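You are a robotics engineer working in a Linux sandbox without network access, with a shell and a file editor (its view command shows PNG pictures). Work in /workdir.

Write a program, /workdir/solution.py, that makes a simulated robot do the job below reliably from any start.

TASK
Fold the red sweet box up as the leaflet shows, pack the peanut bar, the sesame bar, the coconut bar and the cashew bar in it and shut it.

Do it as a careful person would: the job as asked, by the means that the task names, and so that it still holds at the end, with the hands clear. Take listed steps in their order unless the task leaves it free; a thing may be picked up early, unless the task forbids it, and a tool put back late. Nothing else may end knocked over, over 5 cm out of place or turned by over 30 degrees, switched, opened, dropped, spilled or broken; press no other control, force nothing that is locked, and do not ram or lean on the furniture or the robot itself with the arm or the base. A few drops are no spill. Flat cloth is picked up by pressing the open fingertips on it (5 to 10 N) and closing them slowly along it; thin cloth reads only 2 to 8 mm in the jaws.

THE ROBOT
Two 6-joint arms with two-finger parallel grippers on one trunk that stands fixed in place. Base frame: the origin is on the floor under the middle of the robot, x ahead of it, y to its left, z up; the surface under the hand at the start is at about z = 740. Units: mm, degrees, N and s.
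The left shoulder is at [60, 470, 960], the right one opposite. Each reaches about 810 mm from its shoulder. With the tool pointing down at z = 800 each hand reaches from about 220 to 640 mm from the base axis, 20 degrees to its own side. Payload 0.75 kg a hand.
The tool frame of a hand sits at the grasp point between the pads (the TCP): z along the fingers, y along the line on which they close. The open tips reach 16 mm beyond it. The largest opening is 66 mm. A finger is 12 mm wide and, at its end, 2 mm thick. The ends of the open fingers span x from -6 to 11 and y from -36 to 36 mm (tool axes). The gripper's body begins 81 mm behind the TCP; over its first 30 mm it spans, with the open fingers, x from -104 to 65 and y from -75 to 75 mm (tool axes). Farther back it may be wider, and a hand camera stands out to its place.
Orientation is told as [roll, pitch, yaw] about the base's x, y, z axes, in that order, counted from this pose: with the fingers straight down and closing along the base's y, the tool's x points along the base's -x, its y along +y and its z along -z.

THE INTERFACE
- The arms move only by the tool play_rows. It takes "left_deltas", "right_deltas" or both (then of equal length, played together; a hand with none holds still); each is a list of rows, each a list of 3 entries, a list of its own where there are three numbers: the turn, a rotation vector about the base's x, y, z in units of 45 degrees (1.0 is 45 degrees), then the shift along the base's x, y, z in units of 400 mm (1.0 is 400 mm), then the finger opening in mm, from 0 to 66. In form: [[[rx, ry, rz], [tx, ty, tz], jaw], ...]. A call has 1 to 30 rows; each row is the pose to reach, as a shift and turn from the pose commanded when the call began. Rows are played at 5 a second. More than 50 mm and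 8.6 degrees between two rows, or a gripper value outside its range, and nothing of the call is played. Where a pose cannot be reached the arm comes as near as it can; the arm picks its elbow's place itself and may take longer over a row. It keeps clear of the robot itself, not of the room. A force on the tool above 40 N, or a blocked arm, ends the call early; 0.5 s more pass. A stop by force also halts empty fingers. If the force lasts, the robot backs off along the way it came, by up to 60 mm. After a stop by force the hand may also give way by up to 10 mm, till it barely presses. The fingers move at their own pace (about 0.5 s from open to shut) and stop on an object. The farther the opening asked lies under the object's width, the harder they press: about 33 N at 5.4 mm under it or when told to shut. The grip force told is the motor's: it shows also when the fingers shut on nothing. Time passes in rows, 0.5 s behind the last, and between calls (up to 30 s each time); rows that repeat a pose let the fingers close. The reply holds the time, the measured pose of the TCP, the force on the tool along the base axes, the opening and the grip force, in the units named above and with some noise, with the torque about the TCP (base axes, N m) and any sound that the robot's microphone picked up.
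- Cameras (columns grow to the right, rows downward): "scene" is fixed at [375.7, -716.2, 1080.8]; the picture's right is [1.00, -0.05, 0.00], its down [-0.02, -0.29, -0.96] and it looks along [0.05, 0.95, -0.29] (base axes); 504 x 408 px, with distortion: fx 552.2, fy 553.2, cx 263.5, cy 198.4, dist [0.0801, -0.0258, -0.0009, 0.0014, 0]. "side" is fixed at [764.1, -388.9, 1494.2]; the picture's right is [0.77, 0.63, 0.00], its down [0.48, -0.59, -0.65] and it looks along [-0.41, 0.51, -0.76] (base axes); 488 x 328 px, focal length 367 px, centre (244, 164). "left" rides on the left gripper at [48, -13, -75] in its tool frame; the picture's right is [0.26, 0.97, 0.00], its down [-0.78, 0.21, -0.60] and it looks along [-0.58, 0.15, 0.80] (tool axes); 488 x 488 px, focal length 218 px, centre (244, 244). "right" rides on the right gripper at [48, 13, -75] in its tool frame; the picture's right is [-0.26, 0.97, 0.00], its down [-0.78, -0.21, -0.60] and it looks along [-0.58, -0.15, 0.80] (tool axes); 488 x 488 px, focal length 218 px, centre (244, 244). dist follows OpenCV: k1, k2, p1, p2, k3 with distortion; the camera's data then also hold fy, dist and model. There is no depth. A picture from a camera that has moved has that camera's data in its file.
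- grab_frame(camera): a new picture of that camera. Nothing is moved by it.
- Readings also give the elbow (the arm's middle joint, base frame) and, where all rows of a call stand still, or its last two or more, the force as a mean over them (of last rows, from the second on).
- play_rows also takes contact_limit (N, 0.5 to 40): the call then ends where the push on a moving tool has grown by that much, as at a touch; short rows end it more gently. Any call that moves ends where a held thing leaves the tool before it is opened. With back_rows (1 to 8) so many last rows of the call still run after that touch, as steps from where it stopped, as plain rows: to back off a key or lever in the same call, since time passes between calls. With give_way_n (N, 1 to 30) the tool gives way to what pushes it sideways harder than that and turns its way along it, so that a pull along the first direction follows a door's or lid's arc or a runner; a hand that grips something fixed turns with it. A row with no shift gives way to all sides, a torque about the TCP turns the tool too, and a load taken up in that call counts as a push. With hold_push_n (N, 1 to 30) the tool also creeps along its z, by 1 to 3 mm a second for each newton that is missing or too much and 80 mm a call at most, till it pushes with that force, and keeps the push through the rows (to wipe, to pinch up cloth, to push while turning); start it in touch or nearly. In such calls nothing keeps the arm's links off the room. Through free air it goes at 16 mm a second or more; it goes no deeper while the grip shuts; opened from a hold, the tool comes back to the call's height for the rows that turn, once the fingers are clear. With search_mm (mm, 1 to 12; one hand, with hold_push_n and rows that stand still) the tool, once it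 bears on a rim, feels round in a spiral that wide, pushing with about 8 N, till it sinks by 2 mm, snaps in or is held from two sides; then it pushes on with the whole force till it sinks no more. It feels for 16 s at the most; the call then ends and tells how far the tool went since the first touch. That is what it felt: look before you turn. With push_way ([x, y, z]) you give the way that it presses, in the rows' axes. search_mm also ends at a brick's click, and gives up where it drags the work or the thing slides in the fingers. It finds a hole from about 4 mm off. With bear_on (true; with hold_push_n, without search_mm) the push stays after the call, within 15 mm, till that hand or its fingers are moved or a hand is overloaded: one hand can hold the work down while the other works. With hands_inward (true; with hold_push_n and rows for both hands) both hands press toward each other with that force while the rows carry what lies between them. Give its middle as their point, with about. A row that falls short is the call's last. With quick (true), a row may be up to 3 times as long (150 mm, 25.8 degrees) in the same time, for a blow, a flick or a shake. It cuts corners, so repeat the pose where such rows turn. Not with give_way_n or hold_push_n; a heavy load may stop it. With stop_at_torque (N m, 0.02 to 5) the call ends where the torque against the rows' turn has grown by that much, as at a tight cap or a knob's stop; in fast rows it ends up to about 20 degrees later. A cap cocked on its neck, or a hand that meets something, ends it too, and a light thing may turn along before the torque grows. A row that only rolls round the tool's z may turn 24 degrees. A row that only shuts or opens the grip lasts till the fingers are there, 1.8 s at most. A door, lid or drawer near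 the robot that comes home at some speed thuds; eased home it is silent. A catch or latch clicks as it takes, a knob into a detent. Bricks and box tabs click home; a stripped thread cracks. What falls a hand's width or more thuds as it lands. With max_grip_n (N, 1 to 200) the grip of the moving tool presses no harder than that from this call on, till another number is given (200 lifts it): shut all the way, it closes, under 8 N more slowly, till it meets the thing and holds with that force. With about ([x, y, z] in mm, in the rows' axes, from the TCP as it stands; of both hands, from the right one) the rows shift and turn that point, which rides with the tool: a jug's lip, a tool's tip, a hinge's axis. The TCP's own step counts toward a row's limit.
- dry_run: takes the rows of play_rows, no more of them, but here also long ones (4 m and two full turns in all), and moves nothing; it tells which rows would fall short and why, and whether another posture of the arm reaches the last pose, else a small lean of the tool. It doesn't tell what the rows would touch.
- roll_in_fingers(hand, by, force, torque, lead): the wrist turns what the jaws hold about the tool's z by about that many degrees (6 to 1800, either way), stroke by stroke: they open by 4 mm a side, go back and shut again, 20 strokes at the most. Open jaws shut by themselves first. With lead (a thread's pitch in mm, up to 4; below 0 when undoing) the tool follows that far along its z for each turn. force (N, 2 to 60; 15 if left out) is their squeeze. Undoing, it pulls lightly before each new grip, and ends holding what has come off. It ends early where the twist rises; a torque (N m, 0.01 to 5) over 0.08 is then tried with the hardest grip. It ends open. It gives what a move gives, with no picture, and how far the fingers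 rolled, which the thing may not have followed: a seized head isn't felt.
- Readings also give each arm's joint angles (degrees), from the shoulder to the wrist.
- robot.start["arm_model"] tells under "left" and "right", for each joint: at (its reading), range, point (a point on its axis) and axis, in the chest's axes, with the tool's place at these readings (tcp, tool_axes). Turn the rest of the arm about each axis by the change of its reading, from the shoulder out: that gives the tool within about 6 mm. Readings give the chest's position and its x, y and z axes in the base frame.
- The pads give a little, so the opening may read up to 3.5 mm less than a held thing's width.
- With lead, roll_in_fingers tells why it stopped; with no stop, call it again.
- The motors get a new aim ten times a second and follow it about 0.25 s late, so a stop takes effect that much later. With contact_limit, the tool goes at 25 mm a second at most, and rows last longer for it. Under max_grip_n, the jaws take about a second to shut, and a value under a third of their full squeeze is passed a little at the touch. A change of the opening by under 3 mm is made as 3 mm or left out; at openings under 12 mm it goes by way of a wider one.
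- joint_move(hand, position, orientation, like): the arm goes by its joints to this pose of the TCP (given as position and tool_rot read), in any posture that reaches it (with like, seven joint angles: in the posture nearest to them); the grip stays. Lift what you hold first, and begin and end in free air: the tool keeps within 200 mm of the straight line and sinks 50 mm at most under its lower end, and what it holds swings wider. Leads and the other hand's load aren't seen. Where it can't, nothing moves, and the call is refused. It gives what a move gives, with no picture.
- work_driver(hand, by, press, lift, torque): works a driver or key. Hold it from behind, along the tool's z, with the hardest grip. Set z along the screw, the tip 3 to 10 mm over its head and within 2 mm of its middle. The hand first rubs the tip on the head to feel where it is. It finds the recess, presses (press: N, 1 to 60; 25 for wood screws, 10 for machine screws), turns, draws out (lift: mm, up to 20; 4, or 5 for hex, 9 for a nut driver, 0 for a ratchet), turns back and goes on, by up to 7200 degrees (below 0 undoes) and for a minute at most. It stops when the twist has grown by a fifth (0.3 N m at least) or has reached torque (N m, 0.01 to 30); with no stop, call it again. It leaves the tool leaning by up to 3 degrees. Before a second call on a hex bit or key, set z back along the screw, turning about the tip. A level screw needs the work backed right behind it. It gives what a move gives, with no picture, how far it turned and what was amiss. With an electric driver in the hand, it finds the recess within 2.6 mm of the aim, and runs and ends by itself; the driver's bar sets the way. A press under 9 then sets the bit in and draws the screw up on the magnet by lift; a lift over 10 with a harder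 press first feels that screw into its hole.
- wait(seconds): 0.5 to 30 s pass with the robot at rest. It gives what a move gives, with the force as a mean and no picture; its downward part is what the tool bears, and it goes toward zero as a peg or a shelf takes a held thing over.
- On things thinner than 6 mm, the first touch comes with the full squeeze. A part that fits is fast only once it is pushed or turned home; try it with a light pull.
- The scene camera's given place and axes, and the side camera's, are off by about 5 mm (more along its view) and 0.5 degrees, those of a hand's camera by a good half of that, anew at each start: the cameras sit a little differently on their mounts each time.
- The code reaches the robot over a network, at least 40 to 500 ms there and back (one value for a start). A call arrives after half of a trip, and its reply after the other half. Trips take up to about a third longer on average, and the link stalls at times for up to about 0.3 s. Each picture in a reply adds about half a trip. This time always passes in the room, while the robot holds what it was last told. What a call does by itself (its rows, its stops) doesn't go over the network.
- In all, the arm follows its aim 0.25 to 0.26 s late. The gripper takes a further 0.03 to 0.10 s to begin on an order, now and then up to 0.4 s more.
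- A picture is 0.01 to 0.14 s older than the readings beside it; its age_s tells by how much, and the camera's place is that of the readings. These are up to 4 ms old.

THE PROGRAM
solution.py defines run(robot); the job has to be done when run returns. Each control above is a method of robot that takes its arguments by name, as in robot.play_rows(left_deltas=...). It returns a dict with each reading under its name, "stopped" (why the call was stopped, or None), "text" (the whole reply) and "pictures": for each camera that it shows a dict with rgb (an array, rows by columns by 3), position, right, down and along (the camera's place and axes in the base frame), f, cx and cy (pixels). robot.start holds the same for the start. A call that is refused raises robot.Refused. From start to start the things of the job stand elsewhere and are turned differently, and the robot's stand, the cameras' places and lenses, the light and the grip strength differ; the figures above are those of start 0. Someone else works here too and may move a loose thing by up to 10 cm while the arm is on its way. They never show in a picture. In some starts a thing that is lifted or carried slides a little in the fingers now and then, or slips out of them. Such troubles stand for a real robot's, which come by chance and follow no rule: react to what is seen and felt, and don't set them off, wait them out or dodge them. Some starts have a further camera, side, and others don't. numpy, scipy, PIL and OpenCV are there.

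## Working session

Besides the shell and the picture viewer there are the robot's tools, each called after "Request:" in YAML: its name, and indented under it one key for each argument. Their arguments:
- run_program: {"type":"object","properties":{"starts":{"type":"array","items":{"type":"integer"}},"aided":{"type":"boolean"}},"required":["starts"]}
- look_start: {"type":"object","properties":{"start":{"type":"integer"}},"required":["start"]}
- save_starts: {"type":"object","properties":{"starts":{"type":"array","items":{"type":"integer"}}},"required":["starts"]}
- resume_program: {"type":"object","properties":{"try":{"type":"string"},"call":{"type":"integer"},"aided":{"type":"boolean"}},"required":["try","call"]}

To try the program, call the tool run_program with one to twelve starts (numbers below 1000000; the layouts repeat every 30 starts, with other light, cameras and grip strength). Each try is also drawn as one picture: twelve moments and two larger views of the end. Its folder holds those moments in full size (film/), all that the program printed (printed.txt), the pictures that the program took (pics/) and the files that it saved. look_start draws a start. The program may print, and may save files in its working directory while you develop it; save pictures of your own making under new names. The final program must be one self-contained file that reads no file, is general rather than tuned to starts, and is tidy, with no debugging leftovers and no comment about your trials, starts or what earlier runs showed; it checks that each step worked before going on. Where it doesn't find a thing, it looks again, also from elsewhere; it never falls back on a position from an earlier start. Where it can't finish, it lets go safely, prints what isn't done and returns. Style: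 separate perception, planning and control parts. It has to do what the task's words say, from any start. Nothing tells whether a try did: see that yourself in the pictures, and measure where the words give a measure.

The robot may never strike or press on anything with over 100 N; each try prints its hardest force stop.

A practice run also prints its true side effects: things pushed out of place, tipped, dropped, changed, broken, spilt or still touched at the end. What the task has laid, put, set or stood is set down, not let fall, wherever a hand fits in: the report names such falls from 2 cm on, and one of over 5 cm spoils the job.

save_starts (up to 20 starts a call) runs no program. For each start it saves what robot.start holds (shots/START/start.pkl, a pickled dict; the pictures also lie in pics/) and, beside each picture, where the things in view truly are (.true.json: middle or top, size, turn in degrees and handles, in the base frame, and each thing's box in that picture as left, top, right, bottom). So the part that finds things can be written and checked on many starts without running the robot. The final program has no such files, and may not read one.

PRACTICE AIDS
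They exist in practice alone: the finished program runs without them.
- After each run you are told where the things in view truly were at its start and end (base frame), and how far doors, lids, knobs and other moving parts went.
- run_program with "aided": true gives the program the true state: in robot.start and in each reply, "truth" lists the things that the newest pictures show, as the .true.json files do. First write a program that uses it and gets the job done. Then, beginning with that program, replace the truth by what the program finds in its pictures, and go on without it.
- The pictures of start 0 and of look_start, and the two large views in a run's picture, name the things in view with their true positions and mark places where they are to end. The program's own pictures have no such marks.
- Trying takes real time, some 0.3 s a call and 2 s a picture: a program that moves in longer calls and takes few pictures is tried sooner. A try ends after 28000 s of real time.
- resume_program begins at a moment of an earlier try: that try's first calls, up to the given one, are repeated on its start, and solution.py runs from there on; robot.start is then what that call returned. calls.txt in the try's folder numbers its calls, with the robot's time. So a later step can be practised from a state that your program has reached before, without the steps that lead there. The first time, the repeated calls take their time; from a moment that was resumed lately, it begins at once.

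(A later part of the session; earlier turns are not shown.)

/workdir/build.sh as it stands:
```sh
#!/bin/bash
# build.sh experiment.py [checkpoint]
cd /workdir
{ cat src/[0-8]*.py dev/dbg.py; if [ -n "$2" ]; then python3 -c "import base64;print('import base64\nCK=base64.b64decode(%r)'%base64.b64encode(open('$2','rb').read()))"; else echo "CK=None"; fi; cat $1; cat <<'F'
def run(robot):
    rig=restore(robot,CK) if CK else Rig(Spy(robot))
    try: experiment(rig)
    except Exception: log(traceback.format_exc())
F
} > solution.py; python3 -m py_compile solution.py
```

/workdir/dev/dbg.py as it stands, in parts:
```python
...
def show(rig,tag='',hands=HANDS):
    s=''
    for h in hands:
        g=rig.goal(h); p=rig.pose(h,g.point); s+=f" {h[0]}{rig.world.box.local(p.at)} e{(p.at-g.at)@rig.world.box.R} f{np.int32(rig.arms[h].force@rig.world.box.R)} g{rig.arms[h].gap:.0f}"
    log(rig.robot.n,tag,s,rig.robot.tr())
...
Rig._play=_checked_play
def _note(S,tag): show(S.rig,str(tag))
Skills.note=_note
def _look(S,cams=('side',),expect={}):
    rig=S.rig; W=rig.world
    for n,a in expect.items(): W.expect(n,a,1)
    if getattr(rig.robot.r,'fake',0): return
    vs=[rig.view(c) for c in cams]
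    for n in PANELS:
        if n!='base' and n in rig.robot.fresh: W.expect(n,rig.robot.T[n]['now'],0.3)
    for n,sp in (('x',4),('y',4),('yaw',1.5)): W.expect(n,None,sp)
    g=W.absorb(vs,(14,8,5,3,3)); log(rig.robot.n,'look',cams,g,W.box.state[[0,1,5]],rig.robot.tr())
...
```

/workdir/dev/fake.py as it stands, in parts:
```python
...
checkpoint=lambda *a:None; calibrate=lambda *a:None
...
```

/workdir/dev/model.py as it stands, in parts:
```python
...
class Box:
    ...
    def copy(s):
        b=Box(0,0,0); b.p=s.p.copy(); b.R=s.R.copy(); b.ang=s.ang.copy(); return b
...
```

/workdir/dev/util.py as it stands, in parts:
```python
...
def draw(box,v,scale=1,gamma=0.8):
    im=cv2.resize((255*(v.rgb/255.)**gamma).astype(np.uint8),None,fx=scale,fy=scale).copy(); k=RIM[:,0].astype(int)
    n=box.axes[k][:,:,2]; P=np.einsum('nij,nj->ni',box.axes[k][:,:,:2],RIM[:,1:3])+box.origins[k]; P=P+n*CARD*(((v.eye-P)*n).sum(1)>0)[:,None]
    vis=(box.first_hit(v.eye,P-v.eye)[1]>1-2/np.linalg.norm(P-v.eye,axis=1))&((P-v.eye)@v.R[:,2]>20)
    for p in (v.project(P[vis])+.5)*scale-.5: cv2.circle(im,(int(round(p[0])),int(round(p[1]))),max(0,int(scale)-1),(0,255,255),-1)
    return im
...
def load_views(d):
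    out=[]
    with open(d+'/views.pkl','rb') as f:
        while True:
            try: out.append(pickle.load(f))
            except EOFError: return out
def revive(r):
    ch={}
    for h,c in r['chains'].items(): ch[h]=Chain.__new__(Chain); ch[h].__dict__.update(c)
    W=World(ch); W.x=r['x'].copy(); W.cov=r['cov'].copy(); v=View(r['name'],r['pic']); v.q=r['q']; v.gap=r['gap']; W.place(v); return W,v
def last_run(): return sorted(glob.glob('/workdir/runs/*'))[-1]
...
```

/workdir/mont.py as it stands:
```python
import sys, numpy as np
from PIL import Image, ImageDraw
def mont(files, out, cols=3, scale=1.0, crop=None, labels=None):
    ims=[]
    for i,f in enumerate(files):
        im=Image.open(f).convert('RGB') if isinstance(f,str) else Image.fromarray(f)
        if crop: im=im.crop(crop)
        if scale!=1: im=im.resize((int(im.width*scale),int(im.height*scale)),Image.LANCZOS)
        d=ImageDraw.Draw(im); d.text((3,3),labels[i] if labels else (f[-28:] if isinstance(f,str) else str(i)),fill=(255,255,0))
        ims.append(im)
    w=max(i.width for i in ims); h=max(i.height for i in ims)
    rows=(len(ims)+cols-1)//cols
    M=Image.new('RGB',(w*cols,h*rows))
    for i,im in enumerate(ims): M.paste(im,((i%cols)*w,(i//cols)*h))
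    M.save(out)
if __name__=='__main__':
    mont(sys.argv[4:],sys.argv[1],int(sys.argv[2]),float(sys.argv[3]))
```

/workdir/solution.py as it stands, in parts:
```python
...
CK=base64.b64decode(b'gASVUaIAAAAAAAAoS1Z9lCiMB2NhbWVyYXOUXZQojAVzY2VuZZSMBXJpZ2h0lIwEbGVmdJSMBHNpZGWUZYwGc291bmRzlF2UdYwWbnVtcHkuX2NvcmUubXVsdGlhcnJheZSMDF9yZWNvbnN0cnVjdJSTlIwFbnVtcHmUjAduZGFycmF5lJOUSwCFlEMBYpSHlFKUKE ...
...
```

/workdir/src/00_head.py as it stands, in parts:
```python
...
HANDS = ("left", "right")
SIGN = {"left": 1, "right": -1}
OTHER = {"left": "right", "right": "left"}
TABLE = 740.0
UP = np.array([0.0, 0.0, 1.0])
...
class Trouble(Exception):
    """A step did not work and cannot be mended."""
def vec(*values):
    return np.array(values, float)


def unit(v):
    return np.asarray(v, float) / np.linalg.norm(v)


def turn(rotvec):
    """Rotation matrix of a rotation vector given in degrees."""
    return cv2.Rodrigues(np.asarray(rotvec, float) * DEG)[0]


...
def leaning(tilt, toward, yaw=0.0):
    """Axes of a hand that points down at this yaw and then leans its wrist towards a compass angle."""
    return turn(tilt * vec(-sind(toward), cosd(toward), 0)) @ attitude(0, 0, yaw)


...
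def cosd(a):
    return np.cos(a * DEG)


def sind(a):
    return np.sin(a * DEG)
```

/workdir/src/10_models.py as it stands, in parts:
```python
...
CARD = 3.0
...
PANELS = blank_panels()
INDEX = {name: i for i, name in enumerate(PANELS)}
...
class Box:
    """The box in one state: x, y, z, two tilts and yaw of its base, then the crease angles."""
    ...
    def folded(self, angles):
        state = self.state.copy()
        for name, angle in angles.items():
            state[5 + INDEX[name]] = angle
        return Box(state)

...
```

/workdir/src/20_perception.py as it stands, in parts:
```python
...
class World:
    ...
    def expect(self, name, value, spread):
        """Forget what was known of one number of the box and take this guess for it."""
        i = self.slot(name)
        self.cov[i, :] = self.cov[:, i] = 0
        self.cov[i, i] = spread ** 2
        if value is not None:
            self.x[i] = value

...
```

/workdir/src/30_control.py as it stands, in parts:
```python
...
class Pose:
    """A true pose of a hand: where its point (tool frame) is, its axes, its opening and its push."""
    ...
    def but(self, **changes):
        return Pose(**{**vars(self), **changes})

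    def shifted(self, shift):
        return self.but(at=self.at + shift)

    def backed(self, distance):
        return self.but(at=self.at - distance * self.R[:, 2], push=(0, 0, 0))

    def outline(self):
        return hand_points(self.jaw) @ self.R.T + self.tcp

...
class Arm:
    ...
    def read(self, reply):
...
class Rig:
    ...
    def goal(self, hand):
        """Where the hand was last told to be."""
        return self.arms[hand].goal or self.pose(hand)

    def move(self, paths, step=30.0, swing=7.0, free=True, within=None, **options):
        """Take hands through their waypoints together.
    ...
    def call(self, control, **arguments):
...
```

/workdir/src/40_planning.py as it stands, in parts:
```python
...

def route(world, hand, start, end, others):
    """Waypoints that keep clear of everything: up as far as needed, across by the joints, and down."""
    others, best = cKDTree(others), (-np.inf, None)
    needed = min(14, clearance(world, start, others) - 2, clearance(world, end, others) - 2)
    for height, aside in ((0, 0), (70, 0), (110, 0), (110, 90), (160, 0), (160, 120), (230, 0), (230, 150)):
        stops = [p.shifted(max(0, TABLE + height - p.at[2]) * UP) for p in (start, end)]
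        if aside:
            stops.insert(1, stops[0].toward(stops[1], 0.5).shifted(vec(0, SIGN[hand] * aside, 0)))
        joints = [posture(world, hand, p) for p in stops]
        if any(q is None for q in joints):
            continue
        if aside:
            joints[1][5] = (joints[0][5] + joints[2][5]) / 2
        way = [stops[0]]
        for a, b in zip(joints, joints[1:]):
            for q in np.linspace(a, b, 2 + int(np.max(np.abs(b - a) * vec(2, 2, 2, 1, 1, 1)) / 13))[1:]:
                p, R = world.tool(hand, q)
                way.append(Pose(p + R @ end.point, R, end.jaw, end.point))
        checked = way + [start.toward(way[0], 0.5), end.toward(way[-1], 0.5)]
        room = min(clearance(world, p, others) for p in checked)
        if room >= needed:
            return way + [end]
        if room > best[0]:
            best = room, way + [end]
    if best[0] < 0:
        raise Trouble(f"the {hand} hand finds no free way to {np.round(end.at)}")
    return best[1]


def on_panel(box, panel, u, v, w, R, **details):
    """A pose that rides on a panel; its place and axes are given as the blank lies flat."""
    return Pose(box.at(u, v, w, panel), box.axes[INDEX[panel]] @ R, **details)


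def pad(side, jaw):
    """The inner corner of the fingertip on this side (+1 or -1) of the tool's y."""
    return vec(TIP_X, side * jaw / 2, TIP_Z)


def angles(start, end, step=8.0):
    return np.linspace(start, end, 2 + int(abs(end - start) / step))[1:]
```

```bash
cd /workdir; cp src/50_skills.py dev/old_skills.py; cat > src/50_skills.py <<'E'
# ======================================================================== skills

SETTLE = 7.0


class Skills:
    """Single actions of the hands on the box."""

    def __init__(self, rig):
        self.rig, self.world = rig, rig.world

    @property
    def box(self):
        return self.world.box

    def note(self, tag):
        pass

    def dwell(self, seconds=SETTLE):
        self.rig.call(self.rig.robot.wait, seconds=seconds)

    def go(self, hand, pose, back=30.0, within=1.0):
        """Through free air to a pose, the last stretch along the fingers."""
        rig, other = self.rig, OTHER[hand]
        if not rig.goal(other).push.any() and apart(rig.goal(other), pose) < 45:
            self.rest(other)
        way = route(self.world, hand, rig.goal(hand), pose.backed(back), rig.goal(other).outline())
        if not rig.move({hand: way + [pose.backed(min(back, 8)), pose]}, step=40, swing=8, within=within):
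            raise Trouble(f"the {hand} hand was stopped on its way")

    def rest(self, hand):
        s = SIGN[hand]
        self.go(hand, Pose((350, s * 200, TABLE + 150), leaning(30, s * 90), 66), back=0, within=None)

    def leave(self, hand, jaw=None, back=30.0):
        """Stop pushing, open if asked, and draw back along the fingers."""
        here = self.rig.goal(hand).but(push=(0, 0, 0))
        here = here.but(jaw=here.jaw if jaw is None else jaw)
        self.rig.move({hand: [here] * (0 if jaw is None else 3) + [here.backed(back)]}, step=15)

    def press(self, hand, u, v, toward=None, tilt=35.0, force=18.0):
        """Hold the card down on the table with the shut fingertips."""
        toward = SIGN[hand] * 90 if toward is None else toward
        touch = Pose(self.box.at(u, v, CARD + 1), leaning(tilt, toward))
        self.go(hand, touch.shifted(6 * UP), within=2)
        self.rig.move({hand: [touch, touch.but(push=-force * UP)]}, step=4, free=False)

    def unpress(self, hand):
        here = self.rig.goal(hand)
        self.rig.move({hand: [here.but(push=(0, 0, 0)).shifted(lift * UP) for lift in (4, 20, 60)]}, step=20)

    def pinch(self, hand, grip, opening=26.0):
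        self.go(hand, grip.but(jaw=opening), back=35)
        self.rig.move({hand: [grip] * 3}, free=False)

    def follow(self, hand, poses, step=6.0):
        return self.rig.move({hand: poses}, step=step, swing=5, free=False)

    def break_edges(self):
        """Press the blank between its side edges and roll both sides a little way off the table."""
        def grips(reach, angle, tilt, force):
            box, poses = self.box, {}
            for hand, s in SIGN.items():
                inward = vec(0, -s * cosd(angle), -sind(angle))
                lift = vec(0, -s * sind(angle), cosd(angle)) * min(3, angle / 4) * (force > 0)
                poses[hand] = Pose(box.at(0, s * 101.5, 0.8) - box.R @ inward * reach, box.R @ leaning(tilt, s * 90),
                                   66, pad(s, 66), box.R @ (inward * force + lift))
            return poses

        def through(*stages, **options):
            poses = [grips(*stage) for stage in stages]
            return self.rig.move({hand: [p[hand] for p in poses] for hand in HANDS}, **options)

        for hand, pose in grips(50, 0, 8, 0).items():
            self.go(hand, pose.shifted(8 * UP))
        self.look(HANDS)
        through((44, 0, 4, 0), step=3, within=0.6)
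        through((41, 0, 2, 0), (41, 0, 0, 14), step=4, free=False)
        self.note("squeezed")
        through((41, 8, -4, 14), (41, 16, -7, 14), (41, 25, -10, 13), step=3, free=False)
        self.note("lifted")
        self.dwell()
        self.note("held")
        through((43, 22, -8, 0), (62, 20, 5, 0), step=6)

    def scoop(self, hand, panel, edge, outward, depths, to, force):
        """Put one fingertip under a raised edge and push the panel round its crease."""
        box = self.box
        poses = [scooping(box, hand, panel, edge, outward, a, np.interp(a, *depths), force * np.sqrt(a / to))
                 for a in [box[panel], *angles(box[panel], to)]]
        under = poses[0].but(push=(0, 0, 0))
        under = under.shifted(-min(4, under.at[2] - TABLE - 4) * UP)
        self.go(hand, under.shifted(outward * (depths[1][0] + 6)), back=20)
        self.follow(hand, [under] + poses, step=4)
        self.note("top")
        self.dwell()
        self.note("held")
        self.rig.move({hand: [p.but(push=(0, 0, 0)) for p in poses[:len(poses) // 3:-1]]}, step=12, free=False)
        self.leave(hand, back=40)

    def double_over(self, hand, grip, start, to):
        """Fold a panel onto its neighbour between the two fingertips; grip(angle) gives the pose."""
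        self.go(hand, grip(start - 14).but(push=(0, 0, 0)), back=35)
        for a in np.arange(start, to, 30):
            self.follow(hand, [grip(b) for b in angles(a, min(to, a + 30))])
            self.note(f"at {min(to, a + 30):.0f}")
        self.dwell()
        self.note("held")

    def carry(self, hand, wall, x, y, yaw):
        """Take the box by a side wall and slide it to another place on the table."""
        box, s = self.box, SIGN[wall]

        def grip(box):
            return on_panel(box, wall + " side", 0, s * 124, CARD / 2, leaning(90, s * 90))

        self.pinch(hand, grip(box))
        start, end = box.state, box.state.copy()
        end[[0, 1, 5]] = x, y, yaw
        self.follow(hand, [grip(Box(state)).shifted(2 * UP) for state in np.linspace(start, end, 12)[1:]], step=15)
        self.leave(hand, jaw=30, back=40)
        for name, value, spread in (("x", x, 6), ("y", y, 6), ("yaw", yaw, 3)):
            self.world.expect(name, value, spread)

    def pitch(self, hand, wall, u, crease, by):
        """With the panel beyond this crease held down, tip the base up by a side wall."""
        box, s = self.box, SIGN[wall]
        grip = on_panel(box, wall + " side", u, s * 122, CARD / 2, leaning(90, s * 90))
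        pivot, axis = box.pivots[INDEX[crease]], -box.hinges[INDEX[crease]]
        grip = grip.turned(grip.at, -axis * by / 2)
        self.pinch(hand, grip)
        poses = [grip.turned(pivot, axis * a).but(push=UP * 2 * a / by) for a in np.linspace(0, by, 6)]
        self.follow(hand, poses)
        self.note("tipped")
        self.dwell()
        self.follow(hand, poses[::-1])
        self.leave(hand, jaw=30, back=40)
E
python3 - <<'E'
s=open('/workdir/src/30_control.py').read()
s=s.replace("""    def backed(self""","""    def turned(self, pivot, rotvec):
        return self.but(at=pivot + turn(rotvec) @ (self.at - pivot), R=turn(rotvec) @ self.R)

    def backed(self""")
open('/workdir/src/30_control.py','w').write(s)
s=open('/workdir/src/40_planning.py').read()
s=s.replace("""def route(""","""def apart(pose, other):
    return cKDTree(pose.outline()).query(other.outline())[0].min()


def route(""")
s+='''

def tool_axes(y, z, like):
    """Tool axes with the fingers along z and closing along y, of the two the one nearer to like."""
    y = y * np.sign(y @ like)
    return np.column_stack([np.cross(y, z), y, z])


def scooping(box, hand, panel, edge, outward, angle, depth, force):
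    """An open hand leaning outward whose lower fingertip lies under the panel, so deep past its edge."""
    box = box.folded({panel: angle})
    slope = max(angle, 45)
    R = tool_axes(unit(outward - UP), unit(-outward - UP), vec(0, 1, 0) * np.sign(1))
    at = box.at(*edge, 0, panel) - depth * (outward * cosd(slope) + UP * sind(slope))
    return Pose(at, R, 66, pad(np.sign(R[:, 1] @ outward), 66), force * box.axes[INDEX[panel]][:, 2])


def straddling(box, fixed, moving, along, slant, like):
    """A hand with a fingertip on the outer face of each of two panels, given as (panel, u, v).

    The fingers point along the crease, turned by slant towards the open side of the fold.
    """
    a, b = box.at(*fixed[1:], 0, fixed[0]), box.at(*moving[1:], 0, moving[0])
    y = unit(b - a)
    into = np.cross(along, y)
    into *= np.sign(into @ (box.axes[INDEX[fixed[0]]][:, 2] + box.axes[INDEX[moving[0]]][:, 2]
                            + 0.05 * ((a + b) / 2 - box.pivots[INDEX[moving[0]]])))
    R = tool_axes(y, along * cosd(slant) + into * sind(slant), like)
    gap = np.linalg.norm(b - a)
    corner = vec(5 * np.clip(3 * R[:, 0] @ into, -1, 1), 0, 0)
    return Pose(b, R, gap, pad(np.sign(R[:, 1] @ y), gap) + corner)
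'''
s=s.replace("vec(0, 1, 0) * np.sign(1)","vec(0, 1, 0)")
open('/workdir/src/40_planning.py','w').write(s)
E
cat > dev/x14.py <<'E'
def sides(S):
    rig=S.rig
    S.break_edges(); S.look(HANDS+('side',),{'left side':14,'right side':14})
    for h,s in SIGN.items():
        S.rest(h); S.press(OTHER[h],0,-s*10,tilt=30)
        S.scoop(h,h+' side',(0,s*142.7),S.box.R@vec(0,s,0),((14,45,80),(6,7,11)),126,5.5)
        S.look((h,'side'),{h+' side':75}); S.unpress(OTHER[h])
def ears(S):
    rig=S.rig
    for h,s in SIGN.items():
        S.rest(h); S.press(OTHER[h],0,-s*45)
        for e,n in ((-1,' front ear'),(1,' back ear')):
            box=S.box; down=-s*box.axes[INDEX[h+' side']][:,1]
            def grip(a):
                B=box.folded({h+n:max(a,80)}); f=(h+' side',e*(59.2-32),s*124); m=(h+n,e*(59.2+32),s*124)
                return straddling(B,f,m,down,30,box.R[:,1]).but(at=box.folded({h+n:a}).at(*m[1:],0,m[0]))
            S.double_over(h,grip,0,150)
            rig.move({h:[grip(a) for a in (120,90,70)]},step=12,free=False); S.leave(h,back=40)
            S.look((h,'side'),{h+n:90})
        S.unpress(OTHER[h])
def experiment(rig):
    S=Skills(rig); S.unpress('left'); S.look(HANDS)
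    sides(S); checkpoint(rig,'sides'); ears(S); checkpoint(rig,'ears')
E
python3 dev/fake.py dev/x14.py 380 -22 0
```

```text
  - squeezed l[49 45 79  0 54 49] r[46 40 90  0 49 46]
   ? call 6  left {'hand': -2} right {'hand': -2}
  - lifted l[52 50 68 -6 69 55] r[49 43 80 -7 63 53]
  - held l[52 50 68 -6 69 55] r[49 43 80 -7 63 53]
  - top l[ 40  36 101  76  33 -23] r[45 42 91 43 30 10]
  - held l[ 40  36 101  76  33 -23] r[45 42 91 43 30 10]
  - top l[49 47 81 36 33 20] r[ 35  33 108  79  35 -31]
  - held l[49 47 81 36 33 20] r[ 35  33 108  79  35 -31]
   ? call 30  left {'q4': 10}
  - at 30 l[  54   28  128  165   19 -157] r[ 40  39 101  62  29 -12]
  - at 60 l[  54   29  125  162   17 -154] r[ 40  39 101  62  29 -12]
   ? call 33  left {'limit': -1, 'q4': 14}
  - at 90 l[  54   29  122  169   14 -156] r[ 40  39 101  62  29 -12]
   ? call 34  left {'limit': -6, 'q4': 11}Traceback (most recent call last):
  File "/workdir/dev/fake.py", line 27, in <module>
    exec(open(sys.argv[1]).read()); t=time.time(); experiment(rig); print('calls',rig.robot.n,'rows',F.rows,'cpu %.0f'%(time.time()-t))
                                                   ~~~~~~~~~~^^^^^
  File "<string>", line 23, in experiment
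  File "<string>", line 17, in ears
  File "/workdir/src/50_skills.py", line 105, in double_over
    self.follow(hand, [grip(b) for b in angles(a, min(to, a + 30))])
    ~~~~~~~~~~~^^^^^^^^^^^^^^^^^^^^^^^^^^^^^^^^^^^^^^^^^^^^^^^^^^^^^
  File "/workdir/src/50_skills.py", line 57, in follow
    return self.rig.move({hand: poses}, step=step, swing=5, free=False)
           ~~~~~~~~~~~~~^^^^^^^^^^^^^^^^^^^^^^^^^^^^^^^^^^^^^^^^^^^^^^^
  File "/workdir/src/30_control.py", line 122, in move
    done = self._play(self._interpolate(paths, step, swing), free, options)
  File "<string>", line 77, in _checked_play
  File "/workdir/src/30_control.py", line 180, in _play
    commands[hand], wanted[hand] = self._commands(hand, poses, free)
                                   ~~~~~~~~~~~~~~^^^^^^^^^^^^^^^^^^^
  File "/workdir/src/30_control.py", line 154, in _commands
    raise Trouble(f"the {hand} hand cannot reach {np.round(pose.at)}")
Trouble: the left hand cannot reach [323.  54. 771.]
```

```bash
cd /workdir; python3 - <<'E'
s=open('/workdir/src/40_planning.py').read()
s=s.replace("corner = vec(5 * np.clip(3 * R[:, 0] @ into, -1, 1), 0, 0)","corner = vec(np.interp(slant, (0, 20, 70, 90), (10, 5, 5, 0)) * np.sign(R[:, 0] @ into), 0, 0)")
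open('/workdir/src/40_planning.py','w').write(s)
E
sed -i 's/straddling(B,f,m,down,30,/straddling(B,f,m,down,5 if e<0 else 20,/' dev/x14.py; sed -i 's/grip(start - 14)/grip(start - 20)/' src/50_skills.py; python3 dev/fake.py dev/x14.py 380 -22 0
```

```text
  - squeezed l[49 45 79  0 54 49] r[46 40 90  0 49 46]
   ? call 6  left {'hand': -2} right {'hand': -2}
  - lifted l[52 50 68 -6 69 55] r[49 43 80 -7 63 53]
  - held l[52 50 68 -6 69 55] r[49 43 80 -7 63 53]
  - top l[ 40  36 101  76  33 -23] r[45 42 91 43 30 10]
  - held l[ 40  36 101  76  33 -23] r[45 42 91 43 30 10]
  - top l[49 47 81 36 33 20] r[ 35  33 108  79  35 -31]
  - held l[49 47 81 36 33 20] r[ 35  33 108  79  35 -31]
  - at 30 l[ 52  28 111  21  24 -15] r[ 40  39 101  62  29 -12]
  - at 60 l[ 52  30 107  19  26 -13] r[ 40  39 101  62  29 -12]
  - at 90 l[ 51  31 104  18  28  -7] r[ 40  39 101  62  29 -12]
  - at 120 l[ 51  32 102  15  29   9] r[ 40  39 101  62  29 -12]
  - at 150 l[ 51  32 102  12  30  26] r[ 40  39 101  62  29 -12]
  - held l[ 51  32 102  12  30  26] r[ 40  39 101  62  29 -12]
  - at 30 l[31 50 73 39 58 57] r[ 40  39 101  62  29 -12]
  - at 60 l[33 49 74 39 56 58] r[ 40  39 101  62  29 -12]
  - at 90 l[34 48 75 38 57 55] r[ 40  39 101  62  29 -12]
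  - at 120 l[35 50 71 34 63 46] r[ 40  39 101  62  29 -12]
  - at 150 l[36 51 67 29 68 36] r[ 40  39 101  62  29 -12]
  - held l[36 51 67 29 68 36] r[ 40  39 101  62  29 -12]
  - at 30 l[45 43 92 55 29 -1] r[ 48  24 119  27  21 -25]
  - at 60 l[45 43 92 55 29 -1] r[ 48  26 115  25  24 -23]
  - at 90 l[45 43 92 55 29 -1] r[ 47  27 112  22  25 -16]
  - at 120 l[45 43 92 55 29 -1] r[ 47  27 111  19  26   1]
  - at 150 l[45 43 92 55 29 -1] r[ 47  28 110  16  26  18]
  - held l[45 43 92 55 29 -1] r[ 47  28 110  16  26  18]
  - at 30 l[45 43 92 55 29 -1] r[27 46 81 40 57 51]
  - at 60 l[45 43 92 55 29 -1] r[29 45 82 40 56 52]
  - at 90 l[45 43 92 55 29 -1] r[30 44 83 39 56 49]
  - at 120 l[45 43 92 55 29 -1] r[31 46 79 34 61 40]
  - at 150 l[45 43 92 55 29 -1] r[32 47 76 29 65 30]
  - held l[45 43 92 55 29 -1] r[32 47 76 29 65 30]
calls 70 rows 616 cpu 2
```

```bash
cd /workdir; python3 - <<'E'
s=open('dev/dbg.py').read()
s=s.replace("def _note(S,tag): show(S.rig,str(tag))","def _note(S,tag): show(S.rig,str(tag),[h for h in HANDS if not (S.rig.goal(h).push[2]<-10 and S.rig.goal(h).jaw==0)])")
open('dev/dbg.py','w').write(s)
E
./build.sh dev/x14.py runs/007_start2/held.ck
```

```text
(no output)
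```

Request:
resume_program:
  try: "runs/007_start2"
  call: 14
  aided: true

```text
start 2: the program ran to its end; ended at 289 s after 101 calls; force stops 0; side effects: none; picture: runs/024_start2/film.png
truly, at the start (base frame, mm): red sweet box middle [380.0, -21.0, 741.0], turned -91.0 degrees; peanut bar middle [338.0, 253.0, 748.0], turned -105.0 degrees; red sweet box inside top [381.0, -21.0, 743.0], turned -91.0 degrees; sesame bar middle [489.0, 209.0, 748.0], turned 85.0 degrees; coconut bar middle [281.0, -263.0, 748.0], turned 62.0 degrees; cashew bar middle [376.0, -287.0, 748.0], turned 52.0 degrees; red sweet box right side middle [377.0, -144.0, 741.0], turned to 0.0 degrees (shut 90.0, open 0.0); red sweet box right back ear middle [459.0, -145.0, 741.0], turned to 0.0 degrees (shut 90.0, open 0.0); red sweet box right front ear middle [292.0, -141.0, 741.0], turned to -0.0 degrees (shut 90.0, open 0.0); red sweet box back wall middle [463.0, -24.0, 741.0], turned to -0.0 degrees (shut 90.0, open 0.0); red sweet box right lid wing middle [541.0, -138.0, 741.0], turned to 0.0 degrees (shut 90.0, open 0.0); red sweet box front wall middle [296.0, -19.0, 741.0], turned to -0.0 degrees (shut 90.0, open 0.0); red sweet box wall top middle [273.0, -19.0, 741.0], turned to -0.0 degrees (shut 90.0, open 0.0); red sweet box inner wall middle [249.0, -18.0, 741.0], turned to 0.0 degrees (shut 90.0, open 0.0); red sweet box lid middle [541.0, -26.0, 741.0], turned to -0.0 degrees (shut 90.0, open 0.0); red sweet box left front ear middle [298.0, 103.0, 741.0], turned to -0.0 degrees (shut 90.0, open 0.0)
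truly, at the end (base frame, mm): red sweet box middle [377.0, -24.0, 742.0], turned -91.0 degrees; peanut bar middle [338.0, 253.0, 748.0], turned -105.0 degrees; red sweet box inside top [378.0, -24.0, 743.0], turned -91.0 degrees; sesame bar middle [489.0, 209.0, 748.0], turned 85.0 degrees; coconut bar middle [281.0, -263.0, 748.0], turned 62.0 degrees; cashew bar middle [376.0, -287.0, 748.0], turned 52.0 degrees; red sweet box right back ear middle [435.0, -109.0, 767.0], turned to 87.4 degrees (shut 90.0, open 0.0); red sweet box left side middle [379.0, 84.0, 761.0], turned to 72.7 degrees (shut 90.0, open 0.0); red sweet box left back ear middle [438.0, 60.0, 768.0], turned to 89.2 degrees (shut 90.0, open 0.0); red sweet box left front ear middle [320.0, 61.0, 769.0], turned to 90.3 degrees (shut 90.0, open 0.0); red sweet box right side middle [374.0, -130.0, 762.0], turned to 75.8 degrees (shut 90.0, open 0.0); red sweet box right lid wing middle [538.0, -140.0, 742.0], turned to 0.0 degrees (shut 90.0, open 0.0); red sweet box back wall middle [460.0, -26.0, 742.0], turned to -0.0 degrees (shut 90.0, open 0.0); red sweet box front wall middle [293.0, -22.0, 742.0], turned to 0.0 degrees (shut 90.0, open 0.0); red sweet box right front ear middle [315.0, -104.0, 768.0], turned to 89.3 degrees (shut 90.0, open 0.0); red sweet box wall top middle [270.0, -21.0, 742.0], turned to -0.0 degrees (shut 90.0, open 0.0)
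truly, parts that move: red sweet box right side turns from 90 (shut) to 0 (open) degrees: 0 at the start, 0 to 133.5 on the way, 75.8 at the end; red sweet box right back ear turns from 90 (shut) to 0 (open) degrees: 0 at the start, 0 to 148.7 on the way, 87.4 at the end; red sweet box right front ear turns from 90 (shut) to 0 (open) degrees: -0 at the start, -0 to 151.7 on the way, 89.3 at the end; red sweet box back wall turns from 90 (shut) to 0 (open) degrees: -0 at the start, -0 to -0 on the way, -0 at the end; red sweet box right lid wing turns from 90 (shut) to 0 (open) degrees: 0 at the start, 0 to 0 on the way, 0 at the end; red sweet box front wall turns from 90 (shut) to 0 (open) degrees: -0 at the start, -0 to -0 on the way, 0 at the end; red sweet box wall top turns from 90 (shut) to 0 (open) degrees: -0 at the start, -0 to -0 on the way, -0 at the end; red sweet box inner wall turns from 90 (shut) to 0 (open) degrees: 0 at the start, 0 to 0 on the way, -0 at the end
```

```bash
cd /workdir; d=$(ls -d runs/*|tail -1); cat $d/out.txt | cut -c1-220
```

```text
27 squeezed  l[ -0.1 140.8   3.8] e[-0.1 -1.7  3. ] f[-9 25  5] g66 r[  -0.  -143.7    3.4] e[-0.  -1.2  2.6] f[-10 -23   4] g66 ls:3.6 rs:2.5 box[382 -23 741] y-2
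   ? call 28  left {'hand': -2} right {'hand': -2}
28 lifted  l[ -2.6 138.9  16.3] e[-2.6  0.2 -1.8] f[-9 24  3] g66 r[  -2.5 -140.5   17.3] e[-2.5 -1.8 -0.8] f[ -7 -22   3] g66 ls:21.5 rs:18.9 box[379 -22 742] y-2
29 held  l[ -2.6 138.6  16.6] e[-2.6 -0.1 -1.5] f[-6 20  4] g66 r[  -2.4 -139.5   17.4] e[-2.4 -0.8 -0.8] f[ -4 -19   4] g66 ls:21.5 rs:22.3 box[379 -22 741] y-2
40 top  l[-1.3 85.7 22.4] e[-1.3  0.7 -4.4] f[-5  9  7] g66 ls:129.3 rs:8.5 box[379 -23 741] y-1
41 held  l[-1.3 84.7 21.9] e[-1.3 -0.3 -4.9] f[-2  7  4] g66 ls:132.2 rs:8.5 box[379 -23 741] y-1
54 top  r[  0.  -86.   26.1] e[ 0.  -1.  -0.8] f[-4 -8  6] g66 ls:77.4 rs:131.5 box[379 -25 741] y-1
55 held  r[ -0.1 -85.2  25.1] e[-0.1 -0.2 -1.7] f[-3 -7  4] g66 ls:77.4 rs:133.5 box[379 -25 741] y-1
CHECKPOINT sides 58
66 at 30  l[-90.8  96.5  25.2] e[-3.2  3.3 -1.8] f[-7  7  2] g52 ls:81.9 lfe:15.8 rs:78.4 box[379 -24 741] y-1
67 at 60  l[-79.5  84.5  27.3] e[-3.   3.2 -2.9] f[-7  7  3] g52 ls:81.9 lfe:43.5 rs:78.4 box[379 -24 741] y-1
68 at 90  l[-64.2  78.4  29. ] e[-3.5  2.  -2.5] f[-6  7  3] g48 ls:79.1 lfe:81.7 rs:78.4 box[379 -24 741] y-2
69 at 120  l[-46.8  81.7  28.3] e[-2.3  1.9 -2.3] f[-6  5  5] g35 ls:75.9 lfe:120.3 rs:78.4 box[379 -24 741] y-2
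70 at 150  l[-32.7  91.4  26.2] e[-0.5  0.8 -1.6] f[-3  3  3] g20 ls:70.0 lfe:151.9 rs:78.4 box[379 -24 741] y-2
71 held  l[-31.3  91.5  26.2] e[ 0.9  0.9 -1.6] f[-2  1  3] g20 ls:70.0 lfe:152.7 rs:78.4 box[379 -24 741] y-2
78 at 30  l[88.9 97.7 23.6] e[ 1.2  4.6 -3.4] f[-11   8   3] g51 ls:77.2 lbe:19.6 rs:78.4 box[379 -24 741] y-1
79 at 60  l[79.5 84.8 28.4] e[ 3.   3.5 -1.8] f[15 -7 -7] g51 ls:79.1 lfe:90.3 lbe:48.6 rs:78.4 box[379 -24 741] y-1
80 at 90  l[63.5 80.3 30.8] e[ 2.8  3.9 -0.7] f[-9  7  4] g47 ls:77.0 lfe:90.3 lbe:84.5 rs:78.4 box[379 -24 741] y-1
81 at 120  l[46.8 83.5 29.6] e[ 2.3  3.7 -1. ] f[-10   8   3] g35 ls:74.4 lfe:90.3 lbe:120.6 rs:78.4 box[379 -24 741] y-1
82 at 150  l[32.5 91.9 26.6] e[ 0.3  1.3 -1.1] f[-11   8   3] g20 ls:72.5 lfe:90.3 lbe:152.4 rs:78.4 box[379 -24 741] y-1
83 held  l[32.6 91.5 26.4] e[ 0.4  0.9 -1.3] f[-6  4  2] g20 ls:72.5 lfe:90.3 lbe:151.8 rs:78.4 box[379 -24 741] y-1
95 at 30  r[-88.3 -95.6  22.5] e[-0.7 -2.4 -4.6] f[-5 -6  3] g51 ls:72.7 lfe:90.3 lbe:89.2 rs:88.9 rfe:23.6 box[378 -26 741] y-1
96 at 60  r[-79.1 -83.3  26.1] e[-2.6 -2.  -4.1] f[-7 -5  3] g51 ls:72.7 lfe:90.3 lbe:89.2 rs:87.0 rfe:51.3 box[378 -26 741] y-1
97 at 90  r[-62.5 -77.2  27.2] e[-1.8 -0.8 -4.3] f[-7 -6  1] g47 ls:72.7 lfe:90.3 lbe:89.2 rs:84.8 rfe:86.8 box[378 -26 741] y-1
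98 at 120  r[-46.4 -81.4  27.3] e[-1.9 -1.6 -3.3] f[-5 -6  5] g35 ls:72.7 lfe:90.3 lbe:89.2 rs:80.8 rfe:116.4 box[378 -26 741] y-1
99 at 150  r[-32.2 -92.9  24.3] e[-0.  -2.3 -3.4] f[-5 -5  3] g20 ls:72.7 lfe:90.3 lbe:89.2 rs:80.3 rfe:148.6 box[378 -26 741] y-1
100 held  r[-31.2 -93.   24.2] e[ 1.  -2.4 -3.5] f[-3 -4  2] g18 ls:72.7 lfe:90.3 lbe:89.2 rs:80.3 rfe:151.7 box[378 -26 741] y-1
107 at 30  r[ 90.3 -99.7  25.3] e[ 2.6 -6.6 -1.8] f[-1 -1 -4] g51 ls:72.7 lfe:90.3 lbe:89.2 rs:79.6 rfe:89.4 rbe:22.3 box[378 -26 741] y-1
108 at 60  r[ 79.3 -84.9  26.9] e[ 2.8 -3.6 -3.3] f[12  5 -7] g51 ls:72.7 lfe:90.3 lbe:89.2 rs:79.9 rfe:89.4 rbe:54.6 box[378 -26 741] y-1
109 at 90  r[ 62.2 -80.2  31. ] e[ 1.5 -3.8 -0.5] f[-8 -5  3] g48 ls:72.7 lfe:90.3 lbe:89.2 rs:78.0 rfe:89.4 rbe:87.0 box[378 -26 741] y-1
110 at 120  r[ 46.5 -82.9  29.7] e[ 2.  -3.1 -0.9] f[-9 -6  3] g34 ls:72.7 lfe:90.3 lbe:89.2 rs:82.5 rfe:89.4 rbe:119.9 box[378 -26 741] y-1
111 at 150  r[ 34.2 -93.8  27.3] e[ 1.9 -3.2 -0.4] f[-9 -6  3] g20 ls:72.7 lfe:90.3 lbe:89.2 rs:77.7 rfe:89.4 rbe:148.7 box[378 -26 741] y-1
112 held  r[ 34.3 -93.6  27.1] e[ 2.1 -3.  -0.6] f[-4 -4  3] g20 ls:72.7 lfe:90.3 lbe:89.2 rs:77.5 rfe:89.4 rbe:148.0 box[378 -26 741] y-1
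CHECKPOINT ears 115
```

```bash
cd /workdir; cat > dev/x15.py <<'E'
def front_up(S,h):
    rig=S.rig; o=OTHER[h]; out=-S.box.R[:,0]; toward=S.box.yaw+180
    S.press(h,-88,0,toward); S.pitch(o,o,25,'front',30); S.unpress(h); S.look(HANDS+('side',),{'front':15})
    S.press(o,5,0,toward+180,tilt=35)
    S.scoop(h,'front',(-148.5,0),out,((15,45,80),(12,50,55)),92,8); S.look((h,'side'),{'front':54}); S.unpress(o)
def roll(S,h):
    rig=S.rig; o=OTHER[h]; toward=S.box.yaw+180
    S.press(o,35,-SIGN[h]*20,toward+180,tilt=42,force=22)
    box=S.box; f0=box['front']
    def state(a): return box.folded({'front':np.interp(a,(-20,0,35),(f0-8,f0+4,90)),'top':max(a,0)/2,'inner':max(a,0)/2})
    def grip(a):
        f=('front',-103.7+26,0); m=('inner',-110.4-26,0)
        g=straddling(state(max(a,80)),f,m,box.R[:,1],90,vec(0,1,0))
        return g.but(at=state(a).at(*m[1:],0,m[0]),push=g.R[:,2]*np.interp(a,(0,60,120,180),(2,6,6,4)))
    S.double_over(h,grip,0,170); S.look(('side','scene'))
    g=grip(179.5); S.follow(h,[g]); S.note('180'); rig.move({h:[g.but(jaw=0)]*4},free=False); S.note('shut'); S.dwell(); S.note('held')
    S.leave(h,jaw=40,back=50); S.look((h,'side','scene')); S.unpress(o)
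def experiment(rig):
    S=Skills(rig)
    if CK is None:
        for n in PANELS:
            if 'side' in n or 'ear' in n: rig.world.expect(n,75 if 'side' in n else 90,1)
    S.rest('left'); S.carry('right','right',391,40,-80); S.rest('right'); S.look(HANDS+('side',)); checkpoint(rig,'turned')
    front_up(S,'left'); checkpoint(rig,'frontup'); roll(S,'left'); checkpoint(rig,'rolled')
E
python3 dev/fake.py dev/x15.py 380 -22 0;  ./build.sh dev/x15.py runs/024_start2/ears.ck
```

```text
   ? call 4  right {'stand': -1}
   ? call 5  right {'stand': -1}
  - tipped l[ 36  33 115  80  23 -37] r[ 72  50  58 -20  77 156]
  - top l[ 38  30 112  89  27 -31] r[47 53 71 43 41 17]
  - held l[ 38  30 112  89  27 -31] r[47 53 71 43 41 17]
   ? call 26  right {'table': -3}
  - at 30 l[ 33  29 119 103  34 -49] r[43 48 86 64 38 -6]
  - at 60 l[ 35  32 116 105  33 -49] r[43 48 86 64 38 -6]
  - at 90 l[ 37  33 113  96  28 -40] r[43 48 86 64 38 -6]
  - at 120 l[ 41  33 105  48  24  10] r[43 48 86 64 38 -6]
  - at 150 l[45 36 95 14 36 45] r[43 48 86 64 38 -6]
  - at 170 l[47 39 86  3 48 55] r[43 48 86 64 38 -6]
  - held l[47 39 86  3 48 55] r[43 48 86 64 38 -6]
  - 180 l[48 42 82  0 55 58] r[43 48 86 64 38 -6]
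  - shut l[48 42 82  0 55 58] r[43 48 86 64 38 -6]
  - held l[48 42 82  0 55 58] r[43 48 86 64 38 -6]
   ? call 39  right {'table': -2}
calls 39 rows 359 cpu 1
```

Request:
resume_program:
  try: "runs/024_start2"
  call: 115
  aided: true

```text
start 2: the program ran to its end; ended at 450 s after 56 calls; force stops 0; side effects: sweet box inner is still touched; picture: runs/025_start2/film.png
truly, at the start (base frame, mm): red sweet box middle [380.0, -21.0, 741.0], turned -91.0 degrees; peanut bar middle [338.0, 253.0, 748.0], turned -105.0 degrees; red sweet box inside top [381.0, -21.0, 743.0], turned -91.0 degrees; sesame bar middle [489.0, 209.0, 748.0], turned 85.0 degrees; coconut bar middle [281.0, -263.0, 748.0], turned 62.0 degrees; cashew bar middle [376.0, -287.0, 748.0], turned 52.0 degrees; red sweet box right side middle [377.0, -144.0, 741.0], turned to 0.0 degrees (shut 90.0, open 0.0); red sweet box right back ear middle [459.0, -145.0, 741.0], turned to 0.0 degrees (shut 90.0, open 0.0); red sweet box right front ear middle [292.0, -141.0, 741.0], turned to -0.0 degrees (shut 90.0, open 0.0); red sweet box back wall middle [463.0, -24.0, 741.0], turned to -0.0 degrees (shut 90.0, open 0.0); red sweet box right lid wing middle [541.0, -138.0, 741.0], turned to 0.0 degrees (shut 90.0, open 0.0); red sweet box front wall middle [296.0, -19.0, 741.0], turned to -0.0 degrees (shut 90.0, open 0.0); red sweet box wall top middle [273.0, -19.0, 741.0], turned to -0.0 degrees (shut 90.0, open 0.0); red sweet box inner wall middle [249.0, -18.0, 741.0], turned to 0.0 degrees (shut 90.0, open 0.0); red sweet box lid middle [541.0, -26.0, 741.0], turned to -0.0 degrees (shut 90.0, open 0.0); red sweet box left front ear middle [298.0, 103.0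, 741.0], turned to -0.0 degrees (shut 90.0, open 0.0)
truly, at the end (base frame, mm): red sweet box middle [395.0, 37.0, 742.0], turned -170.0 degrees; peanut bar middle [338.0, 253.0, 748.0], turned -105.0 degrees; red sweet box inside top [395.0, 35.0, 743.0], turned -170.0 degrees; sesame bar middle [492.0, 210.0, 748.0], turned 89.0 degrees; coconut bar middle [281.0, -263.0, 748.0], turned 62.0 degrees; cashew bar middle [376.0, -287.0, 748.0], turned 52.0 degrees; red sweet box inner wall middle [385.0, 95.0, 792.0], turned to 1.7 degrees (shut 90.0, open 0.0); red sweet box wall top middle [382.0, 114.0, 780.0], turned to 83.5 degrees (shut 90.0, open 0.0); red sweet box front wall middle [383.0, 108.0, 760.0], turned to 62.9 degrees (shut 90.0, open 0.0); red sweet box left front ear middle [473.0, 105.0, 771.0], turned to 101.6 degrees (shut 90.0, open 0.0); red sweet box right front ear middle [299.0, 75.0, 771.0], turned to 101.6 degrees (shut 90.0, open 0.0); red sweet box back wall middle [409.0, -45.0, 741.0], turned to -0.0 degrees (shut 90.0, open 0.0); red sweet box right back ear middle [316.0, -38.0, 770.0], turned to 87.3 degrees (shut 90.0, open 0.0); red sweet box left back ear middle [494.0, -7.0, 770.0], turned to 89.1 degrees (shut 90.0, open 0.0); red sweet box left side middle [504.0, 55.0, 760.0], turned to 62.3 degrees (shut 90.0, open 0.0); red sweet box right side middle [285.0, 18.0, 760.0], turned to 63.1 degrees (shut 90.0, open 0.0)
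truly, parts that move: red sweet box right side turns from 90 (shut) to 0 (open) degrees: 0 at the start, 0 to 133.5 on the way, 63.1 at the end; red sweet box right back ear turns from 90 (shut) to 0 (open) degrees: 0 at the start, 0 to 148.7 on the way, 87.3 at the end; red sweet box right front ear turns from 90 (shut) to 0 (open) degrees: -0 at the start, -0 to 170.2 on the way, 101.6 at the end; red sweet box back wall turns from 90 (shut) to 0 (open) degrees: -0 at the start, -0.6 to -0 on the way, -0 at the end; red sweet box right lid wing turns from 90 (shut) to 0 (open) degrees: 0 at the start, 0 to 0 on the way, 0 at the end; red sweet box front wall turns from 90 (shut) to 0 (open) degrees: -0 at the start, -0 to 109.1 on the way, 62.9 at the end; red sweet box wall top turns from 90 (shut) to 0 (open) degrees: -0 at the start, -0 to 132.1 on the way, 83.5 at the end; red sweet box inner wall turns from 90 (shut) to 0 (open) degrees: 0 at the start, -3.2 to 10.9 on the way, 1.7 at the end
```

```bash
cd /workdir; d=$(ls -d runs/*|tail -1); cat $d/out.txt | cut -c1-250
```

```text
   ? call 122  right {'stand': -1}
   ? call 123  right {'stand': -1}
CHECKPOINT turned 124
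135 tipped  r[   6.  -104.2   59.2] e[ 2.6  2.6 -3.2] f[15 -6  0] g2 front:27.7 ls:72.7 lfe:89.9 rs:75.8 rfe:88.9 rbe:87.4 box[396  43 771] y-81 TILT28
148 top  l[-60.2   1.3  34.6] e[2.8 1.3 2.2] f[-13  -3   6] g66 front:93.6 top:1.4 inner:1.4 ls:72.6 lfe:101.5 lbe:89.1 rs:75.0 rfe:103.6 rbe:87.3 box[395  39 741] y-80
149 held  l[-58.9   1.5  34.9] e[4.1 1.5 2.5] f[-10  -2   6] g66 front:95.4 top:1.4 inner:1.4 ls:71.9 lfe:108.9 lbe:89.1 rs:73.5 rfe:112.2 rbe:87.3 box[396  39 741] y-80
CHECKPOINT frontup 152
   ? call 155  right {'table': -3}
160 at 30  l[-55.2  -2.1  70.9] e[-0.4 -2.1 -2.3] f[-9 -5  5] g48 front:93.0 top:4.2 inner:2.9 lfe:98.7 lbe:89.1 rs:73.2 rfe:99.5 rbe:87.3 box[394  37 741] y-80
161 at 60  l[-36.4   0.1  63.6] e[1.1 0.1 0.9] f[-9 -5  8] g49 front:103.9 top:13.5 inner:9.8 lfe:143.7 lbe:89.1 rs:71.0 rfe:150.1 rbe:87.3 box[394  37 741] y-80
162 at 90  l[-26.4   0.3  55.4] e[5.5 0.3 6.6] f[-2  3  0] g46 front:106.9 top:34.5 inner:10.9 lfe:148.3 lbe:89.1 rs:66.2 rfe:149.4 rbe:87.3 box[395  37 741] y-80
163 at 120  l[-23.4   0.6  44.1] e[10.2  0.6  9.8] f[-4 -2 10] g37 front:107.8 top:59.3 inner:10.7 ls:63.7 lfe:152.0 lbe:89.1 rs:63.7 rfe:152.0 rbe:87.3 box[395  37 741] y-80
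  !call 164 stopped stopped in row 4 (left hand): the held thing left the tool; the commanded pose is now the measured one ['stopped in row 4 (left hand): the held thing left the tool; the commanded pose is now the measured one']
164 at 150  l[-42.4   1.   28.4] e[0. 0. 0.] f[-1 -1  0] g23 front:109.1 top:102.0 inner:7.7 ls:61.9 lfe:169.8 lbe:89.1 rs:61.9 rfe:169.8 rbe:87.3 box[395  37 741] y-80
  !call 165 stopped stopped in row 2 (left hand): the held thing left the tool; the commanded pose is now the measured one ['stopped in row 2 (left hand): the held thing left the tool; the commanded pose is now the measured one']
165 at 170  l[-42.5   1.3  28.2] e[0. 0. 0.] f[7 5 0] g22 front:109.1 top:106.2 inner:5.0 ls:61.6 lfe:170.2 lbe:89.1 rs:61.7 rfe:170.2 rbe:87.3 box[395  37 741] y-80
166 held  l[-42.5   1.3  28.8] e[0. 0. 0.] f[3 2 0] g22 front:108.6 top:105.0 inner:5.0 ls:61.6 lfe:169.7 lbe:89.1 rs:61.7 rfe:169.7 rbe:87.3 box[395  37 741] y-80
167 180  l[-42.4   1.5  31. ] e[11.7  1.5 14.3] f[-4 -5 21] g13 front:101.9 top:130.7 inner:-2.1 ls:61.6 lfe:168.6 lbe:89.1 rs:61.8 rfe:168.6 rbe:87.3 box[395  37 741] y-80
168 shut  l[-42.5   1.4  30.9] e[11.7  1.4 14.2] f[-4 -5 19] g13 front:101.7 top:131.5 inner:-2.8 ls:61.7 lfe:168.6 lbe:89.1 rs:61.8 rfe:168.6 rbe:87.3 box[395  37 741] y-80
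169 held  l[-42.6   1.6  31. ] e[11.5  1.6 14.3] f[-2 -2 21] g13 front:101.4 top:132.1 inner:-3.2 ls:61.7 lfe:168.5 lbe:89.1 rs:61.8 rfe:168.6 rbe:87.3 box[395  37 741] y-80
   ? call 171  right {'table': -2}
CHECKPOINT rolled 171
```

```bash
cd /workdir; rm -f tmp/*.png; cat > dev/see.py <<'E'
"""python3 dev/see.py run camera n1,n2.. [scale] [x0,y0,x1,y1] [draw]: montage of the views taken at/after these call numbers"""
exec(open('/workdir/dev/util.py').read())
d=last_run() if sys.argv[1]=='last' else glob.glob(f'/workdir/runs/{sys.argv[1]}_*')[0]
V=load_views(d); ims=[]; labs=[]; scale=float(sys.argv[4]) if len(sys.argv)>4 else 1
for cam in sys.argv[2].split(','):
    for n in sys.argv[3].split(','):
        r=min((r for r in V if r['name']==cam),key=lambda r:abs(r['n']-int(n))); W,v=revive(r)
        im=draw(W.box,v,scale) if 'draw' in sys.argv else cv2.resize((255*(v.rgb/255.)**0.75).astype(np.uint8),None,fx=scale,fy=scale,interpolation=cv2.INTER_CUBIC)
        if len(sys.argv)>5 and ',' in sys.argv[5]:
            x0,y0,x1,y1=[int(float(a)*scale) for a in sys.argv[5].split(',')]; im=im[y0:y1,x0:x1]
        ims.append(np.ascontiguousarray(im)); labs.append(f"{cam} {r['n']}")
mont(ims,'/workdir/tmp/see.png',min(len(ims),max(1,1500//ims[0].shape[1])),labels=labs)
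E
python3 dev/see.py last side 124,151,166,171 2.5 130,90,380,290
```

```text
Traceback (most recent call last):
  File "/workdir/dev/see.py", line 4, in <module>
    V=load_views(d); ims=[]; labs=[]; scale=float(sys.argv[4]) if len(sys.argv)>4 else 1
  File "<string>", line 26, in load_views
FileNotFoundError: [Errno 2] No such file or directory: '/workdir/runs/025_start2/views.pkl'
```

View /workdir/tmp/see.png

```text
The path /workdir/tmp/see.png does not exist. Please provide a valid path.
```

```bash
cd /workdir; sed -i "s/if getattr(rig.robot.r,'fake',0): return/if type(rig.robot.r).__name__=='Fake': return/" dev/dbg.py; ls runs/025_start2 runs/025_start2/film
```

```text
runs/025_start2:
calls.txt
film
film.png
frontup.ck
out.txt
printed.txt
rolled.ck
solution.py
states.pkl
turned.ck

runs/025_start2/film:
00_19s.png
01_40s.png
02_69s.png
03_93s.png
04_116s.png
05_150s.png
06_178s.png
07_224s.png
08_265s.png
09_316s.png
10_393s.png
11_450s.png
```

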